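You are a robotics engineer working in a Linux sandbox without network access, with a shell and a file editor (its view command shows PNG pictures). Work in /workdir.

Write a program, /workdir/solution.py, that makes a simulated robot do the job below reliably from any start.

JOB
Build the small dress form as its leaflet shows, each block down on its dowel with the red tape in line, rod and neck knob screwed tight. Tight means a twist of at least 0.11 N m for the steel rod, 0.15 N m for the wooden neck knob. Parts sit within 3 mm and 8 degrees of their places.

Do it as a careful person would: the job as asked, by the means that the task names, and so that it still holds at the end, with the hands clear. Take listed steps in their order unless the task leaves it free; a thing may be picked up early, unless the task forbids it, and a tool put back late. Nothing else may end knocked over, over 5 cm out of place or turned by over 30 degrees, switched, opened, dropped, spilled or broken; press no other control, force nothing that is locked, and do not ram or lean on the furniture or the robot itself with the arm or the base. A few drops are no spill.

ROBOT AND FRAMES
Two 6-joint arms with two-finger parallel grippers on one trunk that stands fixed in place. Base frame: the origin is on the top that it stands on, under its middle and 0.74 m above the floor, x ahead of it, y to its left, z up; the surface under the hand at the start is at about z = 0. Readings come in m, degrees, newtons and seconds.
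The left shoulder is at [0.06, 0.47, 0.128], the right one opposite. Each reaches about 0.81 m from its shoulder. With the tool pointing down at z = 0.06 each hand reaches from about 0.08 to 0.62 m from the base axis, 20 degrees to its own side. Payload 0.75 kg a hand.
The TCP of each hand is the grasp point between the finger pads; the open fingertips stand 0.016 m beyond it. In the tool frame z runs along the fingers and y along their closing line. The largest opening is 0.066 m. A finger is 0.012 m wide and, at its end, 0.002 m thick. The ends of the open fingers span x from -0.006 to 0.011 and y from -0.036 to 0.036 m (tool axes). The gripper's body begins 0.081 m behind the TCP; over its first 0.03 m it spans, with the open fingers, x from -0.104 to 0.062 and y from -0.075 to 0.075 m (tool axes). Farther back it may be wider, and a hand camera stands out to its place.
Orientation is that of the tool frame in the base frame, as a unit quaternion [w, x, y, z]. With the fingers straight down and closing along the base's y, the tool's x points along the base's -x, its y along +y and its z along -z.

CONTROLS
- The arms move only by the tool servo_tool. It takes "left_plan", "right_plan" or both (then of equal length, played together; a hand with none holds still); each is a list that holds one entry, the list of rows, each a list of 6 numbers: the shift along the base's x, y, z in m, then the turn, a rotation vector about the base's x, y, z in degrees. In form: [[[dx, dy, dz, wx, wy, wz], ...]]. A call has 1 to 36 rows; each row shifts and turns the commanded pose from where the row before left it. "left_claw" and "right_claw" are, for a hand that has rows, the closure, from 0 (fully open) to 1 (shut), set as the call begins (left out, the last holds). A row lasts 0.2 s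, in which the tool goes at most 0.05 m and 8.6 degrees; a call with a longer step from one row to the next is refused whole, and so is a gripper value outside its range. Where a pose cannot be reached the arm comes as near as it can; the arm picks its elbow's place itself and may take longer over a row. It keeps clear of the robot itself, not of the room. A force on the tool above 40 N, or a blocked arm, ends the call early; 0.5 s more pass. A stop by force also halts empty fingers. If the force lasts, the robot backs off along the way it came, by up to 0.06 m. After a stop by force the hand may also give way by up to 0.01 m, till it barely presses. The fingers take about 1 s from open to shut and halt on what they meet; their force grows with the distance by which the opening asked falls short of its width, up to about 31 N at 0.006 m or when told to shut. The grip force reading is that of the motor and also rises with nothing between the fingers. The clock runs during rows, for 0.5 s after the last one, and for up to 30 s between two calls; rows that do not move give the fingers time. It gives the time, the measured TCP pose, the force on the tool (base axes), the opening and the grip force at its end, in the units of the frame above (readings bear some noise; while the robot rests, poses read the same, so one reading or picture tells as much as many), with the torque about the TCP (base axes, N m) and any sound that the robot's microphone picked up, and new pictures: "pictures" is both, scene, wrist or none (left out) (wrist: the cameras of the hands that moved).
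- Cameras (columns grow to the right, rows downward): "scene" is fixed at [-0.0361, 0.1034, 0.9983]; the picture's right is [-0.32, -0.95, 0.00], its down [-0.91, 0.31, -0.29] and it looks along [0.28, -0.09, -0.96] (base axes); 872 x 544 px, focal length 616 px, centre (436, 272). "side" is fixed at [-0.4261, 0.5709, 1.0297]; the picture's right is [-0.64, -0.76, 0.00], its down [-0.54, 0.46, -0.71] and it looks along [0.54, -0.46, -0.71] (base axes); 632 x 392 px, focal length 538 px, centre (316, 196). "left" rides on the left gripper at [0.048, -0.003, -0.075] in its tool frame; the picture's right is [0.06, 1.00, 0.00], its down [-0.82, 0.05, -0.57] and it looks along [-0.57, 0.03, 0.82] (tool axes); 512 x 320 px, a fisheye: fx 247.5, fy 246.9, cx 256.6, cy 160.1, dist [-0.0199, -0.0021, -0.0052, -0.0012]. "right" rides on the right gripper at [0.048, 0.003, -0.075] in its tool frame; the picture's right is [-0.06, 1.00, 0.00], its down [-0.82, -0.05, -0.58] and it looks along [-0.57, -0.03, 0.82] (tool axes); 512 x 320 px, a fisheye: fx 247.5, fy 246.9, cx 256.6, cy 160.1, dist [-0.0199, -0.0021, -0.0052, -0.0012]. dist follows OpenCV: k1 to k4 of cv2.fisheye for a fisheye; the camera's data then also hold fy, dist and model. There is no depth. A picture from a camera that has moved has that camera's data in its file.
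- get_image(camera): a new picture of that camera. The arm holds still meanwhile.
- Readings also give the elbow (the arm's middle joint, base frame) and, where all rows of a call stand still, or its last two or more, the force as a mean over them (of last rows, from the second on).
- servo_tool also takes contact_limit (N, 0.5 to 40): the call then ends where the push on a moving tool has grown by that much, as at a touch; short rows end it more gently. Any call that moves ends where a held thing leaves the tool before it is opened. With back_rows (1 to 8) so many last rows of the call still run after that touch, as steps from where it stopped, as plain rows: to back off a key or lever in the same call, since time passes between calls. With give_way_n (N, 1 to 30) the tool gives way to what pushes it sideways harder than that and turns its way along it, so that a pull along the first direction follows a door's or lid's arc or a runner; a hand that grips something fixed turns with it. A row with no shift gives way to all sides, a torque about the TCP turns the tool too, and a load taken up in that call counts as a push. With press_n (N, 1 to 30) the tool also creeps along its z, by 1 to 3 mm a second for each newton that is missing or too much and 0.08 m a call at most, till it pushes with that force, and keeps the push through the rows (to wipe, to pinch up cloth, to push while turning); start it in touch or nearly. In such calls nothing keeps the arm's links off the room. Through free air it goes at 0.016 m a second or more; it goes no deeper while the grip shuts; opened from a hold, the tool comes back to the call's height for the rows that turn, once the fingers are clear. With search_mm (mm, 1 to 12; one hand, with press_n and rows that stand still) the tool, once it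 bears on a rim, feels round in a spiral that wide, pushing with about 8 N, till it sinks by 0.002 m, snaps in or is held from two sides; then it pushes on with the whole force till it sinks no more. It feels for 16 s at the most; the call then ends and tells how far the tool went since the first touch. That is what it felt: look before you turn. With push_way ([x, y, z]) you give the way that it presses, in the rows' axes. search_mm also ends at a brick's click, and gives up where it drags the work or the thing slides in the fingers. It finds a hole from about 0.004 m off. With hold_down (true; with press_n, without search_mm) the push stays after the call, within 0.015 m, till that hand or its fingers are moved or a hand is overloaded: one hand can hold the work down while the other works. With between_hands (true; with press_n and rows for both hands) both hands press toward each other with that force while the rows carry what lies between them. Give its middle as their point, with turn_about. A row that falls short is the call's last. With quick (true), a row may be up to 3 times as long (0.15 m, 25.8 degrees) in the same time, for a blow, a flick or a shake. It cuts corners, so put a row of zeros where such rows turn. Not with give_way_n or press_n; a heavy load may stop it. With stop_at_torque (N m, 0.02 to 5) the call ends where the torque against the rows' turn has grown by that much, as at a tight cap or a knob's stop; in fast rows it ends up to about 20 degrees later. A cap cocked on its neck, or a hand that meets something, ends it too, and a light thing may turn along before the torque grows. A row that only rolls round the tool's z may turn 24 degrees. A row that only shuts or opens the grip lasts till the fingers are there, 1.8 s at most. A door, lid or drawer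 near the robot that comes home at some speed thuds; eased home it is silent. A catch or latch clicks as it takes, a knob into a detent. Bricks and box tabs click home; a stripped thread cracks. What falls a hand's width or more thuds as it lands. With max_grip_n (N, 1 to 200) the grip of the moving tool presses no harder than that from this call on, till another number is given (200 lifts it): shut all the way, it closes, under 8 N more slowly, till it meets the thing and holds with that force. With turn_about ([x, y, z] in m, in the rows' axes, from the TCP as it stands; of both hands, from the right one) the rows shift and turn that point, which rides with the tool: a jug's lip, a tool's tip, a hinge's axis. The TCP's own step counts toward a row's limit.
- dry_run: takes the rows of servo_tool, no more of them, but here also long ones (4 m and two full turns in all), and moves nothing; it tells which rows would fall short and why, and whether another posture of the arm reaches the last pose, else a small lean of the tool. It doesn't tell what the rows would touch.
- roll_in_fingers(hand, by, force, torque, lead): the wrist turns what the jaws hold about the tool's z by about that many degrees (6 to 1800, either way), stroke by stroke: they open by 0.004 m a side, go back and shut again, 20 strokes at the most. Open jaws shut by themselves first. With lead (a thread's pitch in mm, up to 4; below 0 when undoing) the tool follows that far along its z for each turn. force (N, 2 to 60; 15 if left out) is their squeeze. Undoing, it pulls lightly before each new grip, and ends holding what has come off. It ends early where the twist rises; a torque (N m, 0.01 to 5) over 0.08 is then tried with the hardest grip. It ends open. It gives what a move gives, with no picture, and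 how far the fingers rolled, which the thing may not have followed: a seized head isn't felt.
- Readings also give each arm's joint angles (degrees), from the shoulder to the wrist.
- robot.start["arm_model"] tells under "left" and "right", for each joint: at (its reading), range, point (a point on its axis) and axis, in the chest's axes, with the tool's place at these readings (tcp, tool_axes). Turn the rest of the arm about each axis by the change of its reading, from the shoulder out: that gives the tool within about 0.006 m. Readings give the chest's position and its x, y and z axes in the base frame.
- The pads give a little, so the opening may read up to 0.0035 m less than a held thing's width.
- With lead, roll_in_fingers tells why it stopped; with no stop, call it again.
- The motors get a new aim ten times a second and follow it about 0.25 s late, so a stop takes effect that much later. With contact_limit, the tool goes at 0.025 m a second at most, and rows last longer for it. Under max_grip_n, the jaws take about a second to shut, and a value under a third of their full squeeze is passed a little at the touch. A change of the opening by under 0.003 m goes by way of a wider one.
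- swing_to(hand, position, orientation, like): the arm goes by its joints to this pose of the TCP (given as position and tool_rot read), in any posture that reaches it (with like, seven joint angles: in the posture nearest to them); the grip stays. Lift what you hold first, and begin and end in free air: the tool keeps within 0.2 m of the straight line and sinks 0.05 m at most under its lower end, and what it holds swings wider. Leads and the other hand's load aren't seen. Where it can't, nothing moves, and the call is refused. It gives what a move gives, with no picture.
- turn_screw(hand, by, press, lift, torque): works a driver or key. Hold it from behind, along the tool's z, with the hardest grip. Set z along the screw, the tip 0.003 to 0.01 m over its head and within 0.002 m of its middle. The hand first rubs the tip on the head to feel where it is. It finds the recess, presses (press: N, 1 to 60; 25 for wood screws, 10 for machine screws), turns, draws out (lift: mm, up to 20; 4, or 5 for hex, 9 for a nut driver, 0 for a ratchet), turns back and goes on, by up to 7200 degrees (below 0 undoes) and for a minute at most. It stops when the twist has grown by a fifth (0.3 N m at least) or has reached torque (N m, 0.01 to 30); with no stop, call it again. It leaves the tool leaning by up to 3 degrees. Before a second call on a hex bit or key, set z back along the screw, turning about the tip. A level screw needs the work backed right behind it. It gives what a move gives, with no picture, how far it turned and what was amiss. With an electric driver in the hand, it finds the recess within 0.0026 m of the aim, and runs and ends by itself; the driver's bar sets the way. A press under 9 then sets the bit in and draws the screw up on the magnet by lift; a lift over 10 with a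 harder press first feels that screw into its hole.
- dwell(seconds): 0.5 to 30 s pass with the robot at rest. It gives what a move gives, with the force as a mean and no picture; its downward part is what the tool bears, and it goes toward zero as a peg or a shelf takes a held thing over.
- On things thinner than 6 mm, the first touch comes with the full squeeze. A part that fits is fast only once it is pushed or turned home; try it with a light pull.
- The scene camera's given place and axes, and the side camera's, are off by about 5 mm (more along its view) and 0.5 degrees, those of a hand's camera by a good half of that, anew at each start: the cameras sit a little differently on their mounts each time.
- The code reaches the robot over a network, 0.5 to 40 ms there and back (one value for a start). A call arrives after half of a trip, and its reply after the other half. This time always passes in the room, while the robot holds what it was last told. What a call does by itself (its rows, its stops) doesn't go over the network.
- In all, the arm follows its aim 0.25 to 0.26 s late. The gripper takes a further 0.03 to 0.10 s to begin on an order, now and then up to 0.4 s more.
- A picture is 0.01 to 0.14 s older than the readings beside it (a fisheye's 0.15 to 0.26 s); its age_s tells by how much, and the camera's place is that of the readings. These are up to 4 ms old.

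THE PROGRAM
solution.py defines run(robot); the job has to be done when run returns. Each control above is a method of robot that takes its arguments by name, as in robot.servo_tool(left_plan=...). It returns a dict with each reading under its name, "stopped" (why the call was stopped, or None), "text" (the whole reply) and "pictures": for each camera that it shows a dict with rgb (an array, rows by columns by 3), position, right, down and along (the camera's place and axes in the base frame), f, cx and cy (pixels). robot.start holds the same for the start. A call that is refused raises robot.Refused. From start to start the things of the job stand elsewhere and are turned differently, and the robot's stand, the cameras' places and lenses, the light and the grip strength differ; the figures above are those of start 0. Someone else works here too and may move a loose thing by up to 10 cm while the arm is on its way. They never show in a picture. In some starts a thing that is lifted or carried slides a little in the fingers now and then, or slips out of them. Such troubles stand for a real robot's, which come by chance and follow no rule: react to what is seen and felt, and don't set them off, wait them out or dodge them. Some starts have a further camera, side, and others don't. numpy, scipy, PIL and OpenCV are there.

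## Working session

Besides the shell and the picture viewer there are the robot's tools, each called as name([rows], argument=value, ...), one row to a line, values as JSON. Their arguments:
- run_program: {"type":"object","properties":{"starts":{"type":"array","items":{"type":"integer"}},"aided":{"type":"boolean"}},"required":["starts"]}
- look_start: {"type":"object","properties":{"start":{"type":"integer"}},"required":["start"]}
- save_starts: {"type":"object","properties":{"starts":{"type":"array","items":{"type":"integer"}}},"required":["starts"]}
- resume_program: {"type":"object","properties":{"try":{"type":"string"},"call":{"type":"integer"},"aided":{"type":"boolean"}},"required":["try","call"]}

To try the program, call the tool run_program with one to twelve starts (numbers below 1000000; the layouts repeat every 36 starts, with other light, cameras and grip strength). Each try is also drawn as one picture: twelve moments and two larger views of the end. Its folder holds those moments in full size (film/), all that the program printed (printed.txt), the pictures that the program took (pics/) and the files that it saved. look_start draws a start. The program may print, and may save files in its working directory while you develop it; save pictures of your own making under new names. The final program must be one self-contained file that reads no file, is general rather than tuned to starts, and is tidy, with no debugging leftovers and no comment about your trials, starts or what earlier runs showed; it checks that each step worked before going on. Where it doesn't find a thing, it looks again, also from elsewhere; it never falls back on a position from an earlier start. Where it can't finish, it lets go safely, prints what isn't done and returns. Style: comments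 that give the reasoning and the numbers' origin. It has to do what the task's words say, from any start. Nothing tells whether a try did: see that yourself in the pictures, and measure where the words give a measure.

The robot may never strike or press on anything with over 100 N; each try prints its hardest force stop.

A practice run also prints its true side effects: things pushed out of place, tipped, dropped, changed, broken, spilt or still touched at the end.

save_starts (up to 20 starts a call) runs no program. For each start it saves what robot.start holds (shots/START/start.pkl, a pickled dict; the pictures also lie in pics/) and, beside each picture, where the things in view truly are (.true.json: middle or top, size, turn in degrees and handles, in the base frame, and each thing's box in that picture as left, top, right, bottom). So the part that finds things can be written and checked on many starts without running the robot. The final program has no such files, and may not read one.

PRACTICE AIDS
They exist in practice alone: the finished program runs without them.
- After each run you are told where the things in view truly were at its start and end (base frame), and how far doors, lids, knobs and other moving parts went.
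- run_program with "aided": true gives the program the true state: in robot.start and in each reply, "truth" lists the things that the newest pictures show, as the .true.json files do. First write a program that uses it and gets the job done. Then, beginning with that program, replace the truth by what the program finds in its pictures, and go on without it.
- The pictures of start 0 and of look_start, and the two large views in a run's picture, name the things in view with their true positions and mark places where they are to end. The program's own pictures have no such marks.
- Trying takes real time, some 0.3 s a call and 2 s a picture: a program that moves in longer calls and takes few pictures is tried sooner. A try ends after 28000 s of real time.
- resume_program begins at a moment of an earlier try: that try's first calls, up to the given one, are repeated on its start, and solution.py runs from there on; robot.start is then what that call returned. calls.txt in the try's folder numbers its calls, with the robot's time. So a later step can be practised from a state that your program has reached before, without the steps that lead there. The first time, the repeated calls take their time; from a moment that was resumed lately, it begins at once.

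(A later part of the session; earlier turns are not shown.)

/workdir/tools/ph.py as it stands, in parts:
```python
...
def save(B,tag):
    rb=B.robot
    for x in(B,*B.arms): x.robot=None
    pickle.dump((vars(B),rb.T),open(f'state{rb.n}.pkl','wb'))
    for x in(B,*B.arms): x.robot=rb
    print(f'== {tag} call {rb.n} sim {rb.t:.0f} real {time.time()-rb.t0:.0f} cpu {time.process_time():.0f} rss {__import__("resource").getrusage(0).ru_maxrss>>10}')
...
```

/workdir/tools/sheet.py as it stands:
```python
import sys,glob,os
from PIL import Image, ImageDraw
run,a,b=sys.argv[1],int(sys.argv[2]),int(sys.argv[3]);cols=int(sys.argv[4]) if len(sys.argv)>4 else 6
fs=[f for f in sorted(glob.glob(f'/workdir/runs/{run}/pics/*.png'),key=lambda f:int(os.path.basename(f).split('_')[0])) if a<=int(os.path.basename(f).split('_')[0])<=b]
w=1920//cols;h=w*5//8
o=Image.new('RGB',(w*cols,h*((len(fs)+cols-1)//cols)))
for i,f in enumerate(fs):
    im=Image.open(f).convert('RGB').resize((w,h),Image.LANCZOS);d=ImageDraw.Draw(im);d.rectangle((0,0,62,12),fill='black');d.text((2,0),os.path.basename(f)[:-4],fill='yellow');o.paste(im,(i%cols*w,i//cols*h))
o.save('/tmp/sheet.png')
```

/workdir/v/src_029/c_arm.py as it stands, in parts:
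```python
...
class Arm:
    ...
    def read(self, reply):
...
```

View /tmp/sheet.png

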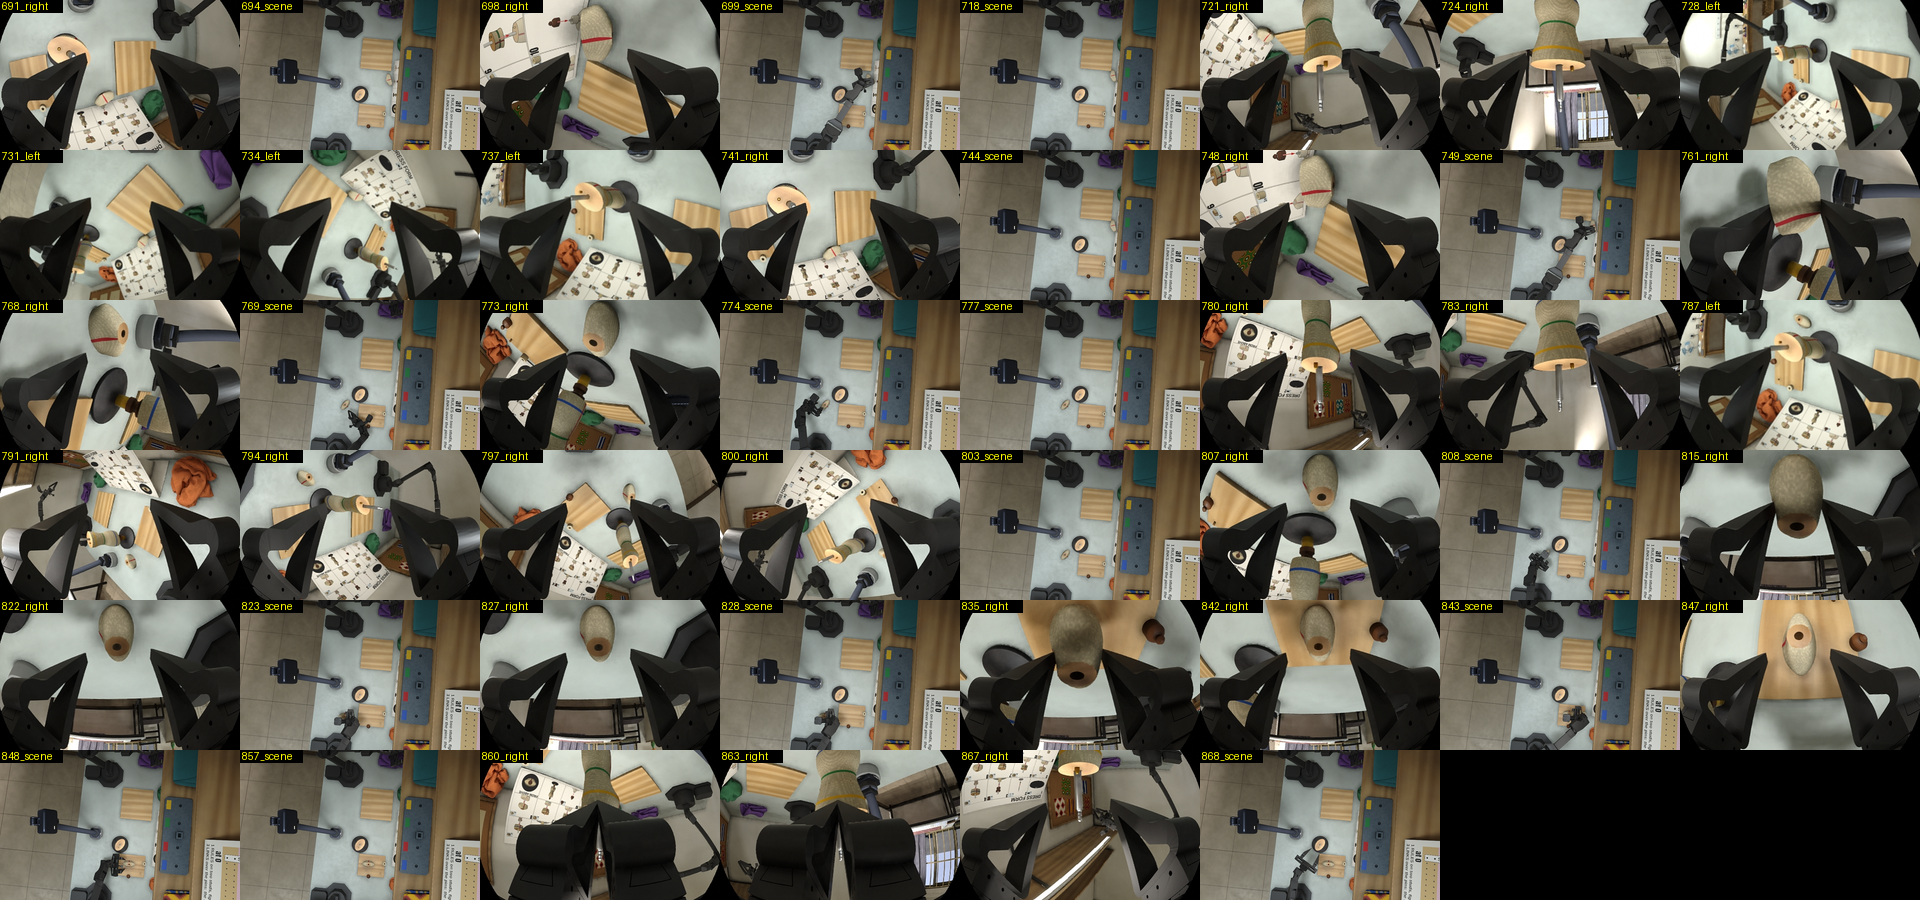

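```bash
cd /workdir; python3 - <<'EOF'
from PIL import Image, ImageDraw
names=['598_left','643_left','664_left','698_right','748_right','761_right','768_right','773_right']
o=Image.new('RGB',(2048,640+500))
for i,n in enumerate(names):
    im=Image.open('runs/029_start109/pics/'+n+'.png'); ImageDraw.Draw(im).text((4,4),n,fill='yellow'); o.paste(im,((i%4)*512,(i//4)*320))
for i,n in enumerate(['639_scene','644_scene','660_scene','665_scene','699_scene']):
    im=Image.open('runs/029_start109/pics/'+n+'.png').crop((400,120,600,370)).resize((400,500),Image.LANCZOS); ImageDraw.Draw(im).text((4,4),n,fill='yellow'); o.paste(im,(i*408,640))
o.save('/tmp/sheet.png')
EOF
awk '$1>=560' runs/029_start109/calls.txt | awk '{printf "%s:%s:%s ",$1,$2,substr($4,1,1)}'
```

```text
560:949.4:s 561:950.1:s 562:950.8:s 563:952.7:s 564:954.0:s 565:956.6:s 566:957.4:s 567:959.8:s 568:961.7:s 569:965.4:s 570:966.4:d 571:966.5:g 572:971.5:s 573:972.5:d 574:972.6:g 575:977.6:s 576:978.6:d 577:978.6:g 578:984.1:s 579:991.3:s 580:992.3:d 581:992.3:g 582:1000.1:s 583:1001.1:d 584:1001.1:g 585:1007.5:s 586:1008.5:d 587:1008.5:g 588:1012.6:s 589:1013.6:d 590:1013.6:g 591:1018.6:s 592:1023.1:s 593:1024.2:d 594:1024.2:g 595:1028.9:s 596:1029.9:d 597:1030.0:g 598:1037.6:s 599:1042.0:s 600:1043.1:d 601:1043.1:g 602:1043.1:g 603:1044.5:s 604:1046.1:s 605:1047.0:s 606:1047.9:s 607:1048.8:s 608:1049.8:s 609:1050.7:s 610:1051.6:s 611:1052.6:s 612:1053.5:s 613:1054.5:s 614:1055.5:s 615:1056.3:s 616:1061.2:s 617:1062.3:d 618:1062.3:g 619:1067.2:s 620:1071.7:s 621:1072.8:d 622:1072.8:g 623:1072.8:g 624:1077.6:s 625:1078.7:d 626:1078.7:g 627:1084.9:s 628:1085.9:d 629:1085.9:g 630:1090.5:s 631:1091.6:d 632:1091.6:g 633:1096.1:s 634:1099.9:s 635:1100.9:d 636:1100.9:g 637:1103.9:s 638:1104.9:d 639:1104.9:g 640:1109.1:s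 641:1110.1:d 642:1110.1:g 643:1115.9:s 644:1116.9:d 645:1116.9:g 646:1121.4:s 647:1126.0:s 648:1127.0:d 649:1127.0:g 650:1131.6:s 651:1132.6:d 652:1132.6:g 653:1142.5:s 654:1148.0:s 655:1149.0:d 656:1149.0:g 657:1149.1:g 658:1150.5:s 659:1152.0:s 660:1152.9:s 661:1153.8:s 662:1154.8:s 663:1155.7:s 664:1156.6:s 665:1157.6:s 666:1158.7:s 667:1159.6:s 668:1160.5:s 669:1161.3:s 670:1163.4:s 671:1164.1:s 672:1166.5:s 673:1168.4:s 674:1174.2:s 675:1175.2:d 676:1175.2:g 677:1179.2:s 678:1180.2:d 679:1180.3:g 680:1183.8:s 681:1184.9:d 682:1184.9:g 683:1191.4:s 684:1195.2:s 685:1196.2:d 686:1196.2:g 687:1199.2:s 688:1200.2:d 689:1200.2:g 690:1204.2:s 691:1205.2:d 692:1205.2:g 693:1210.9:s 694:1212.0:d 695:1212.0:g 696:1216.6:s 697:1221.2:s 698:1222.2:d 699:1222.2:g 700:1226.8:s 701:1227.8:d 702:1227.8:g 703:1238.3:s 704:1243.8:s 705:1244.9:d 706:1244.9:g 707:1244.9:g 708:1246.3:s 709:1247.8:s 710:1248.7:s 711:1249.4:s 712:1250.1:s 713:1250.8:s 714:1251.6:s 715:1253.3:s 716:1254.6:s 717:1260.6:s 718:1261.6:d 719:1261.7:g 720:1263.0:s 721:1264.3:s 722:1265.0:s 723:1266.8:s 724:1268.7:s 725:1269.7:d 726:1269.7:g 727:1269.8:g 728:1273.1:s 729:1279.3:s 730:1280.3:d 731:1280.3:g 732:1280.4:g 733:1286.2:s 734:1287.2:d 735:1287.2:g 736:1292.1:s 737:1293.1:d 738:1293.1:g 739:1297.5:s 740:1298.5:d 741:1298.5:g 742:1304.2:s 743:1308.8:s 744:1309.8:d 745:1309.8:g 746:1314.3:s 747:1321.5:s 748:1322.5:d 749:1322.5:g 750:1328.8:s 751:1329.8:d 752:1329.8:g 753:1332.8:s 754:1333.8:d 755:1333.8:g 756:1337.5:s 757:1338.6:d 758:1338.6:g 759:1343.5:s 760:1344.5:d 761:1344.5:g 762:1349.2:s 763:1354.3:s 764:1355.3:d 765:1355.4:g 766:1355.4:g 767:1356.6:s 768:1358.1:s 769:1360.0:s 770:1361.4:s 771:1366.7:s 772:1367.8:d 773:1367.8:g 774:1369.0:s 775:1370.3:s 776:1371.2:s 777:1373.0:s 778:1374.9:s 779:1375.9:d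 780:1375.9:g 781:1375.9:g 782:1379.1:s 783:1379.8:s 784:1380.8:d 785:1380.8:g 786:1380.9:g 787:1382.3:s 788:1383.8:s 789:1385.7:s 790:1387.0:s 791:1389.2:s 792:1390.2:d 793:1390.2:g 794:1391.4:s 795:1392.8:s 796:1393.7:s 797:1395.8:s 798:1397.8:s 799:1398.8:d 800:1398.8:g 801:1398.8:g 802:1401.7:s 803:1405.6:s 804:1406.6:d 805:1406.6:g 806:1406.6:g 807:1407.8:s 808:1409.3:s 809:1410.1:s 810:1411.8:s 811:1413.7:s 812:1414.3:s 813:1420.9:s 814:1421.9:d 815:1421.9:g 816:1426.3:s 817:1427.4:d 818:1427.4:g 819:1431.8:s 820:1432.8:d 821:1432.8:g 822:1435.2:s 823:1441.0:s 824:1442.1:d 825:1442.1:g 826:1442.1:g 827:1443.5:s 828:1445.0:s 829:1447.2:s 830:1449.3:s 831:1450.0:s 832:1452.1:s 833:1454.2:s 834:1458.3:s 
```

View /tmp/sheet.png

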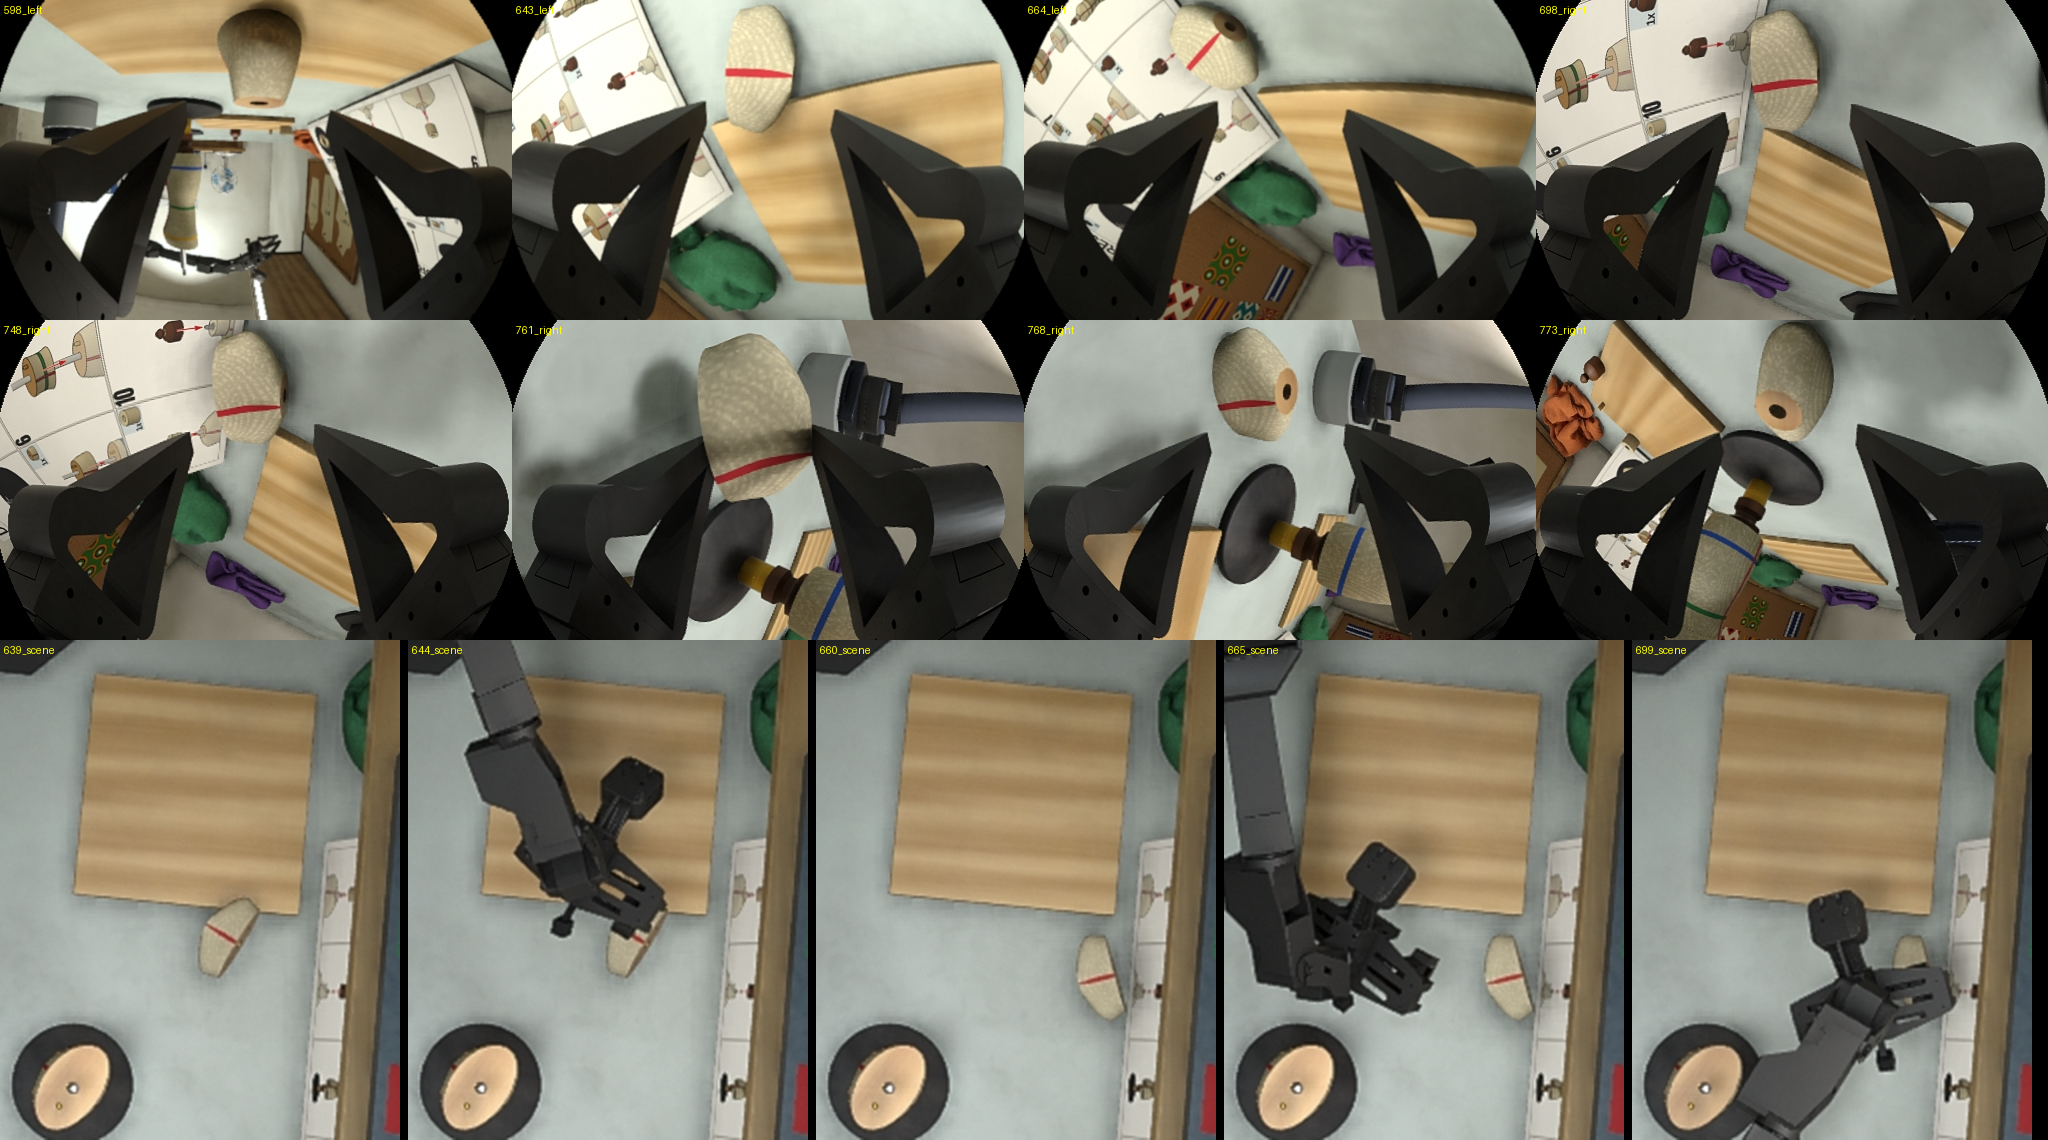

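```bash
cd /workdir; python3 - <<'EOF'
import glob,re,numpy as np,collections
rows=[]
for f in glob.glob('runs/02[238]_*/out.txt'):
    L=open(f).read().split('\n');i=0
    while i<len(L):
        if L[i].strip().startswith('settle'):
            seq=[]
            while L[i].strip().startswith('settle'):
                seq.append(np.array(re.findall(r'-?\d+\.\d*',L[i]),float));i+=1
            rows.append((round(float(np.linalg.norm(seq[0][:3])),1),len(seq),round(float(np.linalg.norm(seq[-1][:3])),1),L[i].split()[0],f[5:16]))
        i+=1
print(len(rows));print(sorted(rows,reverse=True)[:40])
g=[]
for f in glob.glob('runs/02[238]_*/out.txt'):
    for l in open(f):
        if 'gripped' in l:
            v=np.array(re.findall(r'-?\d+\.\d*',l[l.index('['):]),float);g.append(round(float(np.linalg.norm(v[:3])),1))
print(len(g),sorted(g)[-10:])
EOF
cat > solution.py <<'EOF'
import numpy as np
def run(robot):
    print(robot.start['text'][:500])
    r = robot.get_image(camera='left')
    print([t for t in r.get('truth', []) if 'shoulder' in t['name']])
    robot.get_image(camera='scene')
    robot.get_image(camera='right')
    try: robot.get_image(camera='side')
    except Exception: pass
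EOF
```

```text
119
[(4.0, 6, 3.0, 'steer', '022_start50'), (3.8, 2, 1.5, 'steer', '023_start57'), (3.5, 2, 1.7, 'steer', '022_start47'), (3.3, 2, 1.0, 'stroke', '023_start71'), (2.9, 3, 0.7, 'steer', '023_start62'), (2.7, 4, 1.4, 'steer', '022_start36'), (2.6, 4, 0.9, 'steer', '023_start55'), (2.5, 2, 1.1, 'steer', '023_start41'), (2.4, 4, 1.3, 'steer', '023_start67'), (2.4, 2, 2.0, 'steer', '022_start47'), (2.3, 6, 1.9, 'steer', '023_start66'), (2.3, 4, 1.3, 'steer', '023_start55'), (2.3, 2, 1.8, 'steer', '023_start62'), (2.3, 2, 0.8, 'stroke', '023_start42'), (2.3, 2, 0.4, 'steer', '022_start50'), (2.2, 5, 1.1, 'steer', '023_start71'), (2.2, 2, 2.2, 'gripped', '023_start64'), (2.2, 1, 2.2, 'stroke', '023_start66'), (2.0, 4, 2.1, 'steer', '022_start45'), (2.0, 3, 1.3, 'steer', '022_start47'), (2.0, 2, 0.4, 'steer', '022_start45'), (1.9, 5, 0.4, 'steer', '022_start50'), (1.9, 4, 1.1, 'steer', '023_start67'), (1.9, 3, 1.1, 'steer', '022_start50'), (1.9, 2, 1.4, 'steer', '023_start71'), (1.9, 2, 0.7, 'swing', '023_start66'), (1.9, 1, 1.9, '[882]', '022_start39'), (1.8, 5, 0.9, 'steer', '022_start44'), (1.8, 4, 0.5, 'steer', '022_start46'), (1.8, 2, 1.2, 'swing', '023_start66'), (1.8, 2, 1.2, 'stroke', '022_start50'), (1.8, 2, 1.0, 'steer', '023_start55'), (1.8, 2, 0.9, 'swing', '023_start57'), (1.7, 6, 2.1, 'steer', '023_start57'), (1.7, 3, 1.3, 'steer', '022_start47'), (1.7, 2, 0.8, 'steer', '022_start47'), (1.7, 1, 1.7, 'register', '022_start50'), (1.6, 6, 0.8, 'steer', '022_start37'), (1.6, 4, 0.6, 'steer', '023_start55'), (1.6, 3, 1.1, 'steer', '023_start66')]
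331 [2.6, 2.6, 2.6, 2.6, 2.7, 2.8, 2.8, 3.0, 3.0, 3.7]
```

resume_program(try="029_start109", call=604, aided=true)

```text
start 109: the program ran to its end; ended at 1046 s after 4 calls; force stops 0; side effects: df shoulder is still touched; picture: runs/030_start109/film.png
truly, at the start (base frame, m): dress form foot middle [0.263, 0.015, 0.017], turned 130.0 degrees; turned wooden riser middle [0.354, -0.325, 0.016], turned 138.0 degrees; hip block middle [0.376, 0.195, 0.035], turned -84.0 degrees; high hip block middle [0.25, 0.368, 0.032], turned 174.0 degrees; waist block middle [0.199, 0.249, 0.034], turned 89.0 degrees; bust block middle [0.372, 0.396, 0.034], turned 92.0 degrees; shoulder block middle [0.289, 0.193, 0.031], turned -87.0 degrees; neck piece middle [0.383, -0.19, 0.021], turned -73.0 degrees; steel rod middle [0.36, -0.265, 0.149], turned 90.0 degrees; wooden neck knob middle [0.274, -0.294, 0.027], turned 95.0 degrees; dress form leaflet middle [0.528, 0.007, 0.133], turned -90.0 degrees; stem board middle [0.29, -0.215, 0.012], turned -90.0 degrees; block board middle [0.29, 0.255, 0.006], turned -90.0 degrees; folded brown shorts middle [0.482, 0.331, 0.627], turned -91.0 degrees; folded teal shorts middle [0.485, 0.328, 0.643], turned -89.0 degrees; thread stand base middle [0.425, 0.005, 0.638], turned -90.0 degrees
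truly, at the end (base frame, m): dress form foot middle [0.189, -0.065, 0.017], turned 123.0 degrees; hip block middle [0.191, -0.066, 0.102], turned -121.0 degrees; high hip block middle [0.191, -0.066, 0.137], turned -121.0 degrees; waist block middle [0.189, -0.065, 0.171], turned -121.0 degrees; bust block middle [0.186, -0.063, 0.211], turned -121.0 degrees; shoulder block middle [0.338, 0.104, 0.026], turned 63.0 degrees; neck piece middle [0.383, -0.19, 0.021], turned -73.0 degrees; steel rod middle [0.189, -0.065, 0.159], turned -109.0 degrees; wooden neck knob middle [0.274, -0.294, 0.027], turned 95.0 degrees; block board middle [0.29, 0.255, 0.006], turned -90.0 degrees; dress form leaflet middle [0.528, 0.007, 0.133], turned -90.0 degrees; folded blue t-shirt middle [0.505, -0.316, 0.63], turned -91.0 degrees; green t-shirt middle [0.533, 0.354, 0.029], its own corners (two of the hem, then the upper outer ends) [[0.553, 0.402, 0.002], [0.547, 0.336, 0.001], [0.553, 0.268, 0.001], [0.495, 0.419, 0.001]], the middle of its top edge [0.518, 0.299, 0.022], 20% lying open; stem board middle [0.29, -0.215, 0.012], turned -90.0 degrees; folded yellow t-shirt middle [0.495, -0.32, 0.651], turned -89.0 degrees; orange t-shirt middle [0.543, -0.344, 0.029], its own corners (two of the hem, then the upper outer ends) [[0.523, -0.392, 0.002], [0.529, -0.326, 0.001], [0.523, -0.258, 0.001], [0.581, -0.409, 0.001]], the middle of its top edge [0.558, -0.289, 0.022], 20% lying open
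t: 1046.1
left_position: [0.326, 0.1071, 0.0534]
left_tool_rot: [0.154, -0.47, 0.849, -0.187]
left_contact_force: [-1.1, 2.2, 7.0]
left_moment: [-0.08, -0.15, 0.02]
left_grip_width: 0.0518
left_grip_force: 1.6
left_joint angles: [61.5, 14.0, 0.0, 111.7, -30.7, 36.2, 141.6]
left_elbow: [0.1224, 0.3564, 0.4024]
right_position: [0.4182, -0.4698, 0.3702]
right_tool_rot: [0.499, 0.003, 0.866, 0.004]
right_contact_force: [1.2, -1.1, -0.1]
right_moment: [0.02, 0.05, 0.05]
right_grip_width: 0.0583
right
[{'name': 'shoulder block', 'centre': [0.338, 0.104, 0.026], 'size': [0.092, 0.051, 0.038], 'yaw': 63.0, 'tilt': 88, 'foot_top_z': [-0.005, 0.057]}]
```

```bash
cd /workdir; cp v/solution_029.py solution.py; ls runs/030_start109/pics | tail; python3 tools/sheet.py 030_start109 640 2000 3
```

```text
660_left.json
660_left.png
661_scene.json
661_scene.png
662_right.json
662_right.png
663_side.json
663_side.png
```

View /tmp/sheet.png

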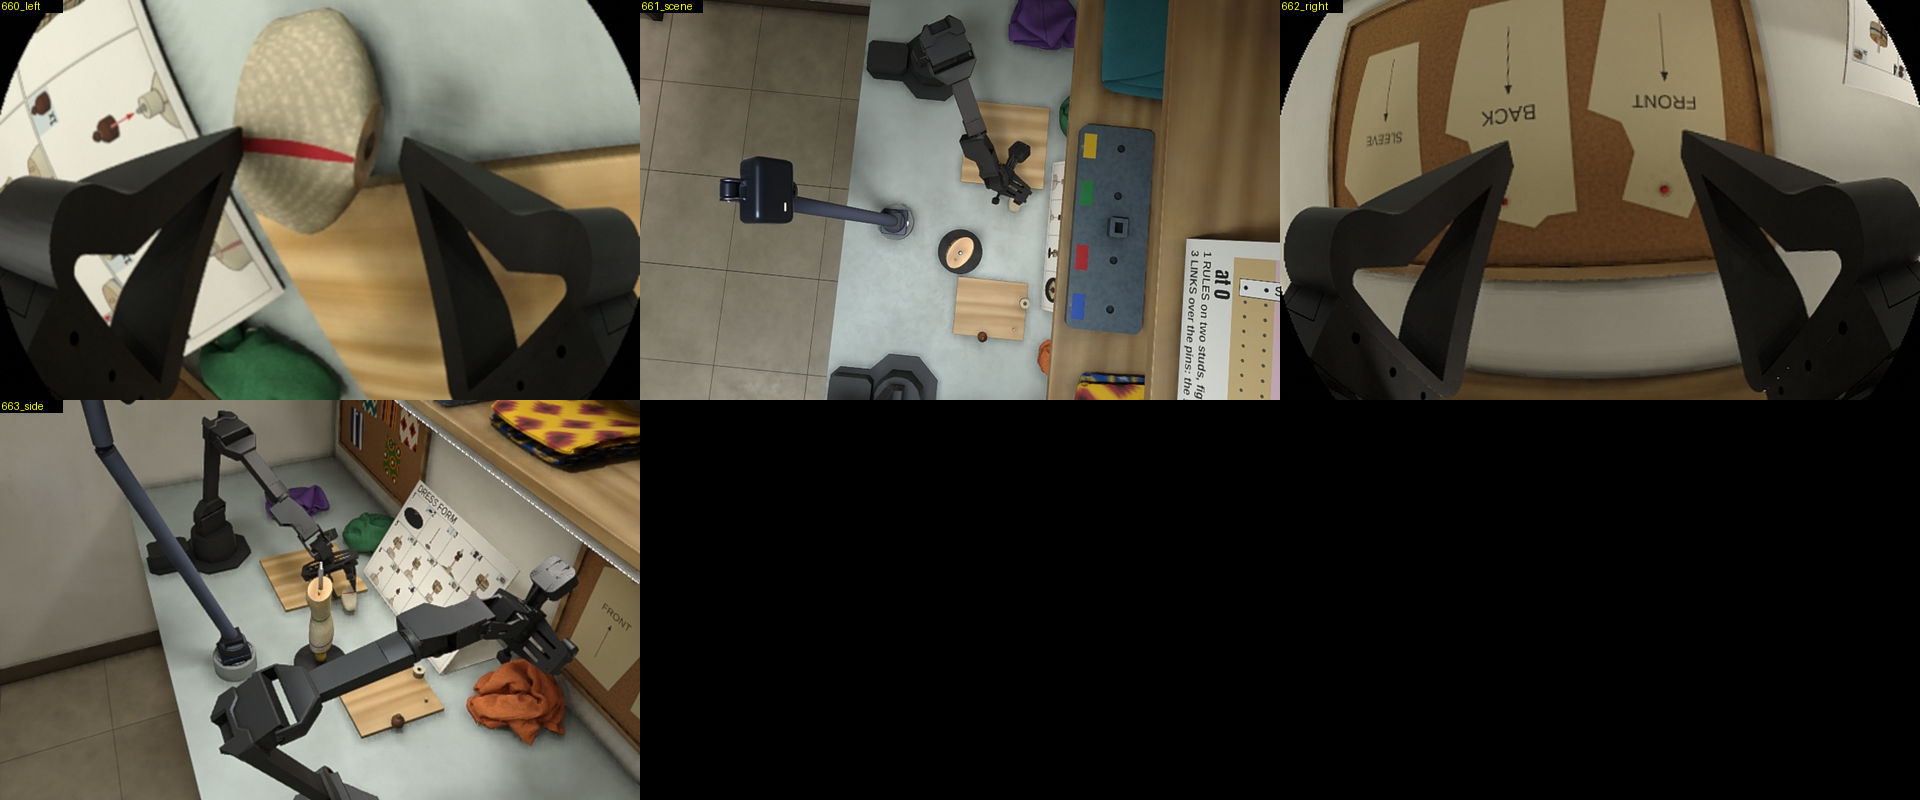

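```bash
cd /workdir && wc -l src/*.py solution.py && cat src/c_arm.py
```

```text
   151 src/a_geometry.py
   222 src/b_camera.py
   261 src/c_arm.py
   136 src/d_parts.py
   135 src/e_sight.py
   248 src/e_spot.py
   128 src/f_plan.py
   413 src/g_bench.py
   512 src/h_build.py
  2186 solution.py
  4392 total
# ---------------------------------------------------------------------------------- the arms

FULL_OPENING = 0.066
# The arm's weight as masses at the elbow, wrist and fingers, the degrees by which each joint gives
# per metre of their leverage, and those by which friction makes it trail its aim (plus 0.3 of its
# sag). They are fitted to aims and readings at rest, which they match to 0.2 degrees.
MASSES, SOFTNESS = np.array([2.3, 1.1, 1.0]), np.array([0, 0.8, 0.8, 2.5, 2.0, 0])
FRICTION_LAG = np.array([0.2, 0.25, 0.25, 0.06, 0.06, 0.2])

# The hand as balls (x, y, z, radius) in the tool's axes, after the task's spans: the slide bar,
# the hand camera, the bracket on the side opposite to it, and the motors up to the wrist.
PALM_BALLS = np.array(
    [(x, y, -0.097, 0.019) for x in (-0.014, 0.018) for y in np.linspace(-0.06, 0.06, 5)]
    + [(0.052, 0, -0.083, 0.012)]
    + [(x, y, z, 0.016) for x, z in ((-0.094, -0.109), (-0.075, -0.12)) for y in (-0.011, 0.011)]
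    + [(-0.085, 0, -0.137, 0.028), (-0.045, 0, -0.14, 0.026),
       (0, 0, -0.135, 0.033), (0, 0, -0.168, 0.04), (0, 0, -0.2, 0.04)])


def hand_balls(opening):
    """The fingers are wedges, 10 mm wide at the tip, that widen and thicken toward the palm."""
    back = np.array([0.002, 0.008, 0.016, 0.026, 0.039, 0.055, 0.073])
    radius = 0.0022 + 0.135 * back
    edges = (-0.002 - 0.19 * back + radius, 0.008 + 0.28 * back - radius)
    finger = np.vstack([np.c_[x, radius, 0.016 - back, radius] for x in edges]
                       + [(0.013, 0.016, -0.045, 0.009), (0.022, 0.018, -0.059, 0.011)])
    finger[:, Y] += opening / 2
    return np.vstack([finger, finger * (1, -1, 1, 1), PALM_BALLS])


class Solid:
    """An obstacle: a box whose upright edges may be rounded, up to a full cylinder."""

    def __init__(self, pose, size, rounding=0.0):
        self.into, self.half, self.rounding = inverse(pose), np.array(size) / 2, rounding

    def distance(self, points):
        out = np.abs(points @ self.into[:3, :3].T + self.into[:3, 3]) - self.half
        x, y, z = out[..., X] + self.rounding, out[..., Y] + self.rounding, out[..., Z]
        flat = np.hypot(x.clip(0), y.clip(0)) + np.maximum(x, y).clip(None, 0) - self.rounding
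        return np.hypot(flat.clip(0), z.clip(0)) + np.maximum(flat, z).clip(None, 0)


class Ball:
    def __init__(self, middle, radius):
        self.middle, self.radius = middle, radius

    def distance(self, points):
        return length(points - self.middle) - self.radius


def gap(balls, solids):
    """The least distance between a set of balls (or each of a stack of sets) and the solids."""
    return np.min([(s.distance(balls[..., :3]) - balls[..., 3]).min(-1) for s in solids], 0)


def gap_between(balls, others):
    square = ((balls[..., :3] ** 2).sum(-1)[..., None] + (others[:, :3] ** 2).sum(-1)
              - 2 * balls[..., :3] @ others[:, :3].T)
    return (np.sqrt(square.clip(0)) - balls[..., 3:] - others[:, 3]).min((-1, -2))


def carry_balls(pose, balls):
    middles = carry(pose, balls[:, :3])
    return np.concatenate([middles, np.broadcast_to(balls[:, 3:], middles.shape[:-1] + (1,))], -1)


class Arm:
    """One arm. Its poses and angles are the true ones, the motors' plus the calibrated offsets."""

    def __init__(self, robot, hand):
        self.robot, self.hand = robot, hand
        self.shoulder = np.round(np.add(robot.start['arm_model'][hand]['point'][1],
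                                        robot.start['chest position']), 3)
        self.offsets = np.zeros(6)
        self.other = None
        self.held = self.hold = self.width = None  # the part in the fingers, its pose in the tool's axes, its width
        self.read(robot.start)
        # The robot never tells its commanded pose, so that is estimated and then followed row by row.
        self.aim, self.bias = self.tool_at(self.motors - self.sag(self.motors)), np.zeros(6)
        self.camera = Camera(hand, robot.start['pictures'][hand], self)

    def read(self, reply):
        angles = np.delete(reply[self.hand + '_joint angles'], 2) * JOINT_SIGNS[self.hand]
        # The angles come rounded to 0.1 degrees; the position, given to 0.1 mm, refines them.
        places = self.tool_at(angles + np.r_[np.zeros((1, 6)), 0.01 * np.eye(6)])[:, :3, 3]
        lever = (places[1:] - places[0]) / 0.01
        miss = reply[self.hand + '_position'] - places[0]
        self.motors = angles + lever @ np.linalg.solve(lever.T @ lever + 1e-5 * np.eye(3), miss)
        self.opening = reply[self.hand + '_grip_width']
        self.force, self.moment = reply[self.hand + '_contact_force'], reply[self.hand + '_moment']

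    def twist(self, point):
        """The torque on the hand about the upright line through the point."""
        return self.moment[Z] + np.cross(self.tool[:3, 3] - point, self.force)[Z]

    def sag(self, angles):
        links = link_poses(self.shoulder, angles[..., None, :] + 0.01 * np.eye(7, 6))
        energy = np.stack([pose[..., Z, 3] for pose in (links[2], links[3], links[6])], -1) @ MASSES
        return SOFTNESS * (energy[..., 6:] - energy[..., :6]) / np.radians(0.01)

    def tool_at(self, angles):
        return link_poses(self.shoulder, angles)[-1]

    def angles_for(self, tool):
        return joint_angles(self.shoulder, tool)

    @property
    def angles(self):
        return self.motors + self.offsets

    @property
    def tool(self):
        return self.tool_at(self.angles)

    def balls(self, angles=None, opening=None, laden=True):
        links = link_poses(self.shoulder, self.angles if angles is None else angles)
        hand = hand_balls(self.opening if opening is None else opening)
        if laden and self.held:
            hand = np.vstack([hand, carry_balls(self.hold, self.held.shape.balls)])
        forearm = np.array([(0, 0, z, 0.04) for z in np.linspace(0, 0.27, 8)])
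        upper_arm = np.array([(0, 0, z, 0.045) for z in np.linspace(0.15, 0.29, 4)])
        return np.concatenate([carry_balls(links[-1], hand), carry_balls(links[2], forearm),
                               carry_balls(links[1], upper_arm)], -2)

    def call(self, control, **arguments):
        reply = getattr(self.robot, control)(**arguments)
        self.read(reply)
        self.other.read(reply)
        return reply

    def send(self, aims, **options):
        """Plays the aims as rows, split where they would be too long.

        Returns whether a stop on torque ended it; any other early end raises Trouble."""
        starts = np.concatenate([[self.aim], aims[:-1]])
        steps = between(starts, aims)
        rolls = np.abs((steps[:, 3:] * starts[:, :3, Z]).sum(1)) > length(steps[:, 3:]) - 1e-6
        counts = np.maximum(length(steps[:, :3]) / 0.048, length(steps[:, 3:]) / np.where(rolls, 23, 8.4))
        aims = np.concatenate([nudge(start, np.linspace(0, 1, int(count) + 2)[1:, None] * step)
                               for start, step, count in zip(starts, steps, counts)])
        for k in range(0, len(aims), 36):
            poses = np.concatenate([[self.aim], aims[k:k + 36]])
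            rows = between(poses[:-1], poses[1:]).tolist()
            reply = self.call('servo_tool', **{self.hand + '_plan': [rows]}, **options)
            self.aim = poses[-1]
            if reply['stopped'] or 'out of reach' in reply['text']:
                # The aim is now the pose at the stop, from which the arm has sunk a little.
                self.aim = self.tool_at(self.motors - 0.2 * self.sag(self.motors))
                if 'stop_at_torque' in options and 'left the tool' not in str(reply['stopped']):
                    return True
                raise Trouble(f"the {self.hand} arm stopped: {reply['stopped'] or 'out of reach'}")
        return False

    def follow(self, path, learn=True):
        """Goes through the angles, one row each, aiming ahead of each joint by its sag and friction lag.

        In free air, what is left of the error is learnt: as a bias of the joints, which holds only
        nearby, and after long moves as an error in the estimate of the aim."""
        far = learn and np.abs(path[-1] - self.angles).max() > 30
        if far:
            self.bias = np.zeros(6)
        steps, sag = np.diff(np.vstack([self.angles, path]), axis=0), self.sag(path)
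        ahead = (FRICTION_LAG + 0.3 * np.abs(sag)) * np.clip(steps / 0.08, -1, 1)
        self.send(self.tool_at(path - self.offsets - sag + self.bias + ahead))
        if far:
            self.aim = nudge(self.aim, 0.2 * between(self.tool_at(path[-1]), self.tool))
        if learn:
            self.bias = np.clip(self.bias + (0.4 if far else 0.6) * np.clip(path[-1] - self.angles, -1, 1), -3, 3)

    def travel(self, corners, pace=0.028, learn=True):
        """Along straight lines of joint angles, at most `pace` a row, easing in and out."""
        corners = np.vstack([self.angles, corners])
        path = np.vstack([corners[:1]] + [np.linspace(a, b, 9)[1:] for a, b in zip(corners, corners[1:])])
        tools = self.tool_at(path)
        steps = between(tools[:-1], tools[1:])
        effort = np.max([length(steps[:, :3]) / pace, length(steps[:, 3:]) / 6.5,
                         np.abs(np.diff(path, axis=0)).max(1) / 9], 0)
        effort = np.r_[0, np.cumsum(effort + 1e-9)]
        rows = int(effort[-1]) + (2 if effort[-1] > 0.5 else 1)
        share = np.ones(rows)
        share[[0, -1]] = 0.5
        at = np.cumsum(share) / share.sum() * effort[-1]
        self.follow(np.stack([np.interp(at, effort, joint) for joint in path.T], -1), learn)

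    def line(self, tool, pace=0.012, learn=True, start=None):
        """Moves the tool straight to the pose, along the line from `start` if that is given."""
        start = self.tool if start is None else start
        step = between(start, tool)
        count = int(length(step[:3]) / 0.008 + length(step[3:]) / 4) + 1
        path = self.angles_for(nudge(start, np.linspace(0, 1, count + 1)[1:, None] * step))
        if joint_room(path).min() < -3:
            raise Trouble(f'the {self.hand} arm cannot reach along that line')
        self.travel(path, pace, learn)

    def settle(self, tool, within=0.0006):
        """Closes in on a pose in free air; what counts is the underside of a held part."""
        spot = self.hold if self.held else np.eye(4)
        for attempt in range(10):
            miss = between(self.tool @ spot, tool @ spot)
            print('        settle', miss * MM) if attempt > 3 else None  #DEV
            if length(miss[:3] * (1, 1, 0.5)) < within * (1 + attempt / 6) and length(miss[3:]) < 0.7:
                return
            self.line(tool)

    def relax(self):
        """Stops pushing on whatever holds the hand back."""
        self.follow(self.angles[None], learn=False)

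    def roll(self, to, pace=22, **options):
        """Turns the last joint alone, to that angle; clockwise, seen from the wrist, if it grows."""
        by = to - self.angles[5]
        return self.send(self.aim @ turn(Z, np.linspace(0, by, int(abs(by) / pace) + 2)[1:]), **options)

    def grip(self, opening):
        closure = float(np.clip(1 - opening / FULL_OPENING, 0, 1))
        self.send(np.array([self.aim] * 5), **{self.hand + '_claw': closure})


def find_route(start, goal, detours, room, dice):
    """Corners of a path of joint angles that keeps 20 mm clear, or at a pinch 10 mm: straight, or by
    the first free one of the detours, or else as RRT-Connect finds it.

    room(angles) gives the clearance. Near its ends the path may be as tight as they are."""
    tight, clearance = room(np.array([start, goal])) - 0.002, 0.02

    def free_stretch(a, b):
        path = np.linspace(a, b, int(np.abs(b - a).max() / 1.5) + 2)[1:]
        away = np.abs(path[:, None] - [start, goal]).max(-1)
        clear = room(path) >= np.minimum(clearance, (tight + 0.02 * clearance * away).min(-1))
        return path[np.logical_and.accumulate(clear)], clear.all()

    def grow(tree, target, share=1):
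        """Extends the branch nearest to the target toward it; returns that branch and if it got there."""
        branch = tree[np.argmin(length((np.array([b[-1] for b in tree]) - target) * [3, 3, 2, 1, 1, 0.5]))]
        stretch, arrived = free_stretch(branch[-1], branch[-1] + share * (target - branch[-1]))
        if len(stretch):
            branch = branch + [stretch[-1 if arrived else len(stretch) // 2]]
            tree.append(branch)
        return branch, arrived

    for detour in [[]] + detours:
        corners = [start, *detour, goal]
        if all(free_stretch(a, b)[1] for a, b in zip(corners, corners[1:])):
            return corners[1:]
    low = np.maximum(JOINT_LOW, np.minimum(start, goal) - 45)
    high = np.minimum(JOINT_HIGH, np.maximum(start, goal) + 45)
    trees = [[[start]], [[goal]]]  # each node is the whole branch that leads to it
    for k, clearance in enumerate(np.linspace(clearance, 0.01, 2000)):
        # Steps in which only some of the joints move find the way out of a narrow place sooner.
        branch, _ = grow(trees[k % 2], dice.uniform(low, high), 0.6 * dice.random(6) ** 3)
        facing, arrived = grow(trees[1 - k % 2], branch[-1])
        if arrived:
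            path = (branch + facing[::-1])[::-1 if k % 2 else 1]
            for _ in range(40):
                i, j = np.sort(dice.choice(len(path) - 1, 2, replace=False))
                a, b = (path[c] + dice.random() * (path[c + 1] - path[c]) for c in (i, j))
                if free_stretch(a, b)[1]:
                    path[i + 1:j + 1] = [a, b]
            return path[1:]
    raise Trouble('there is no free path for the arm')
```

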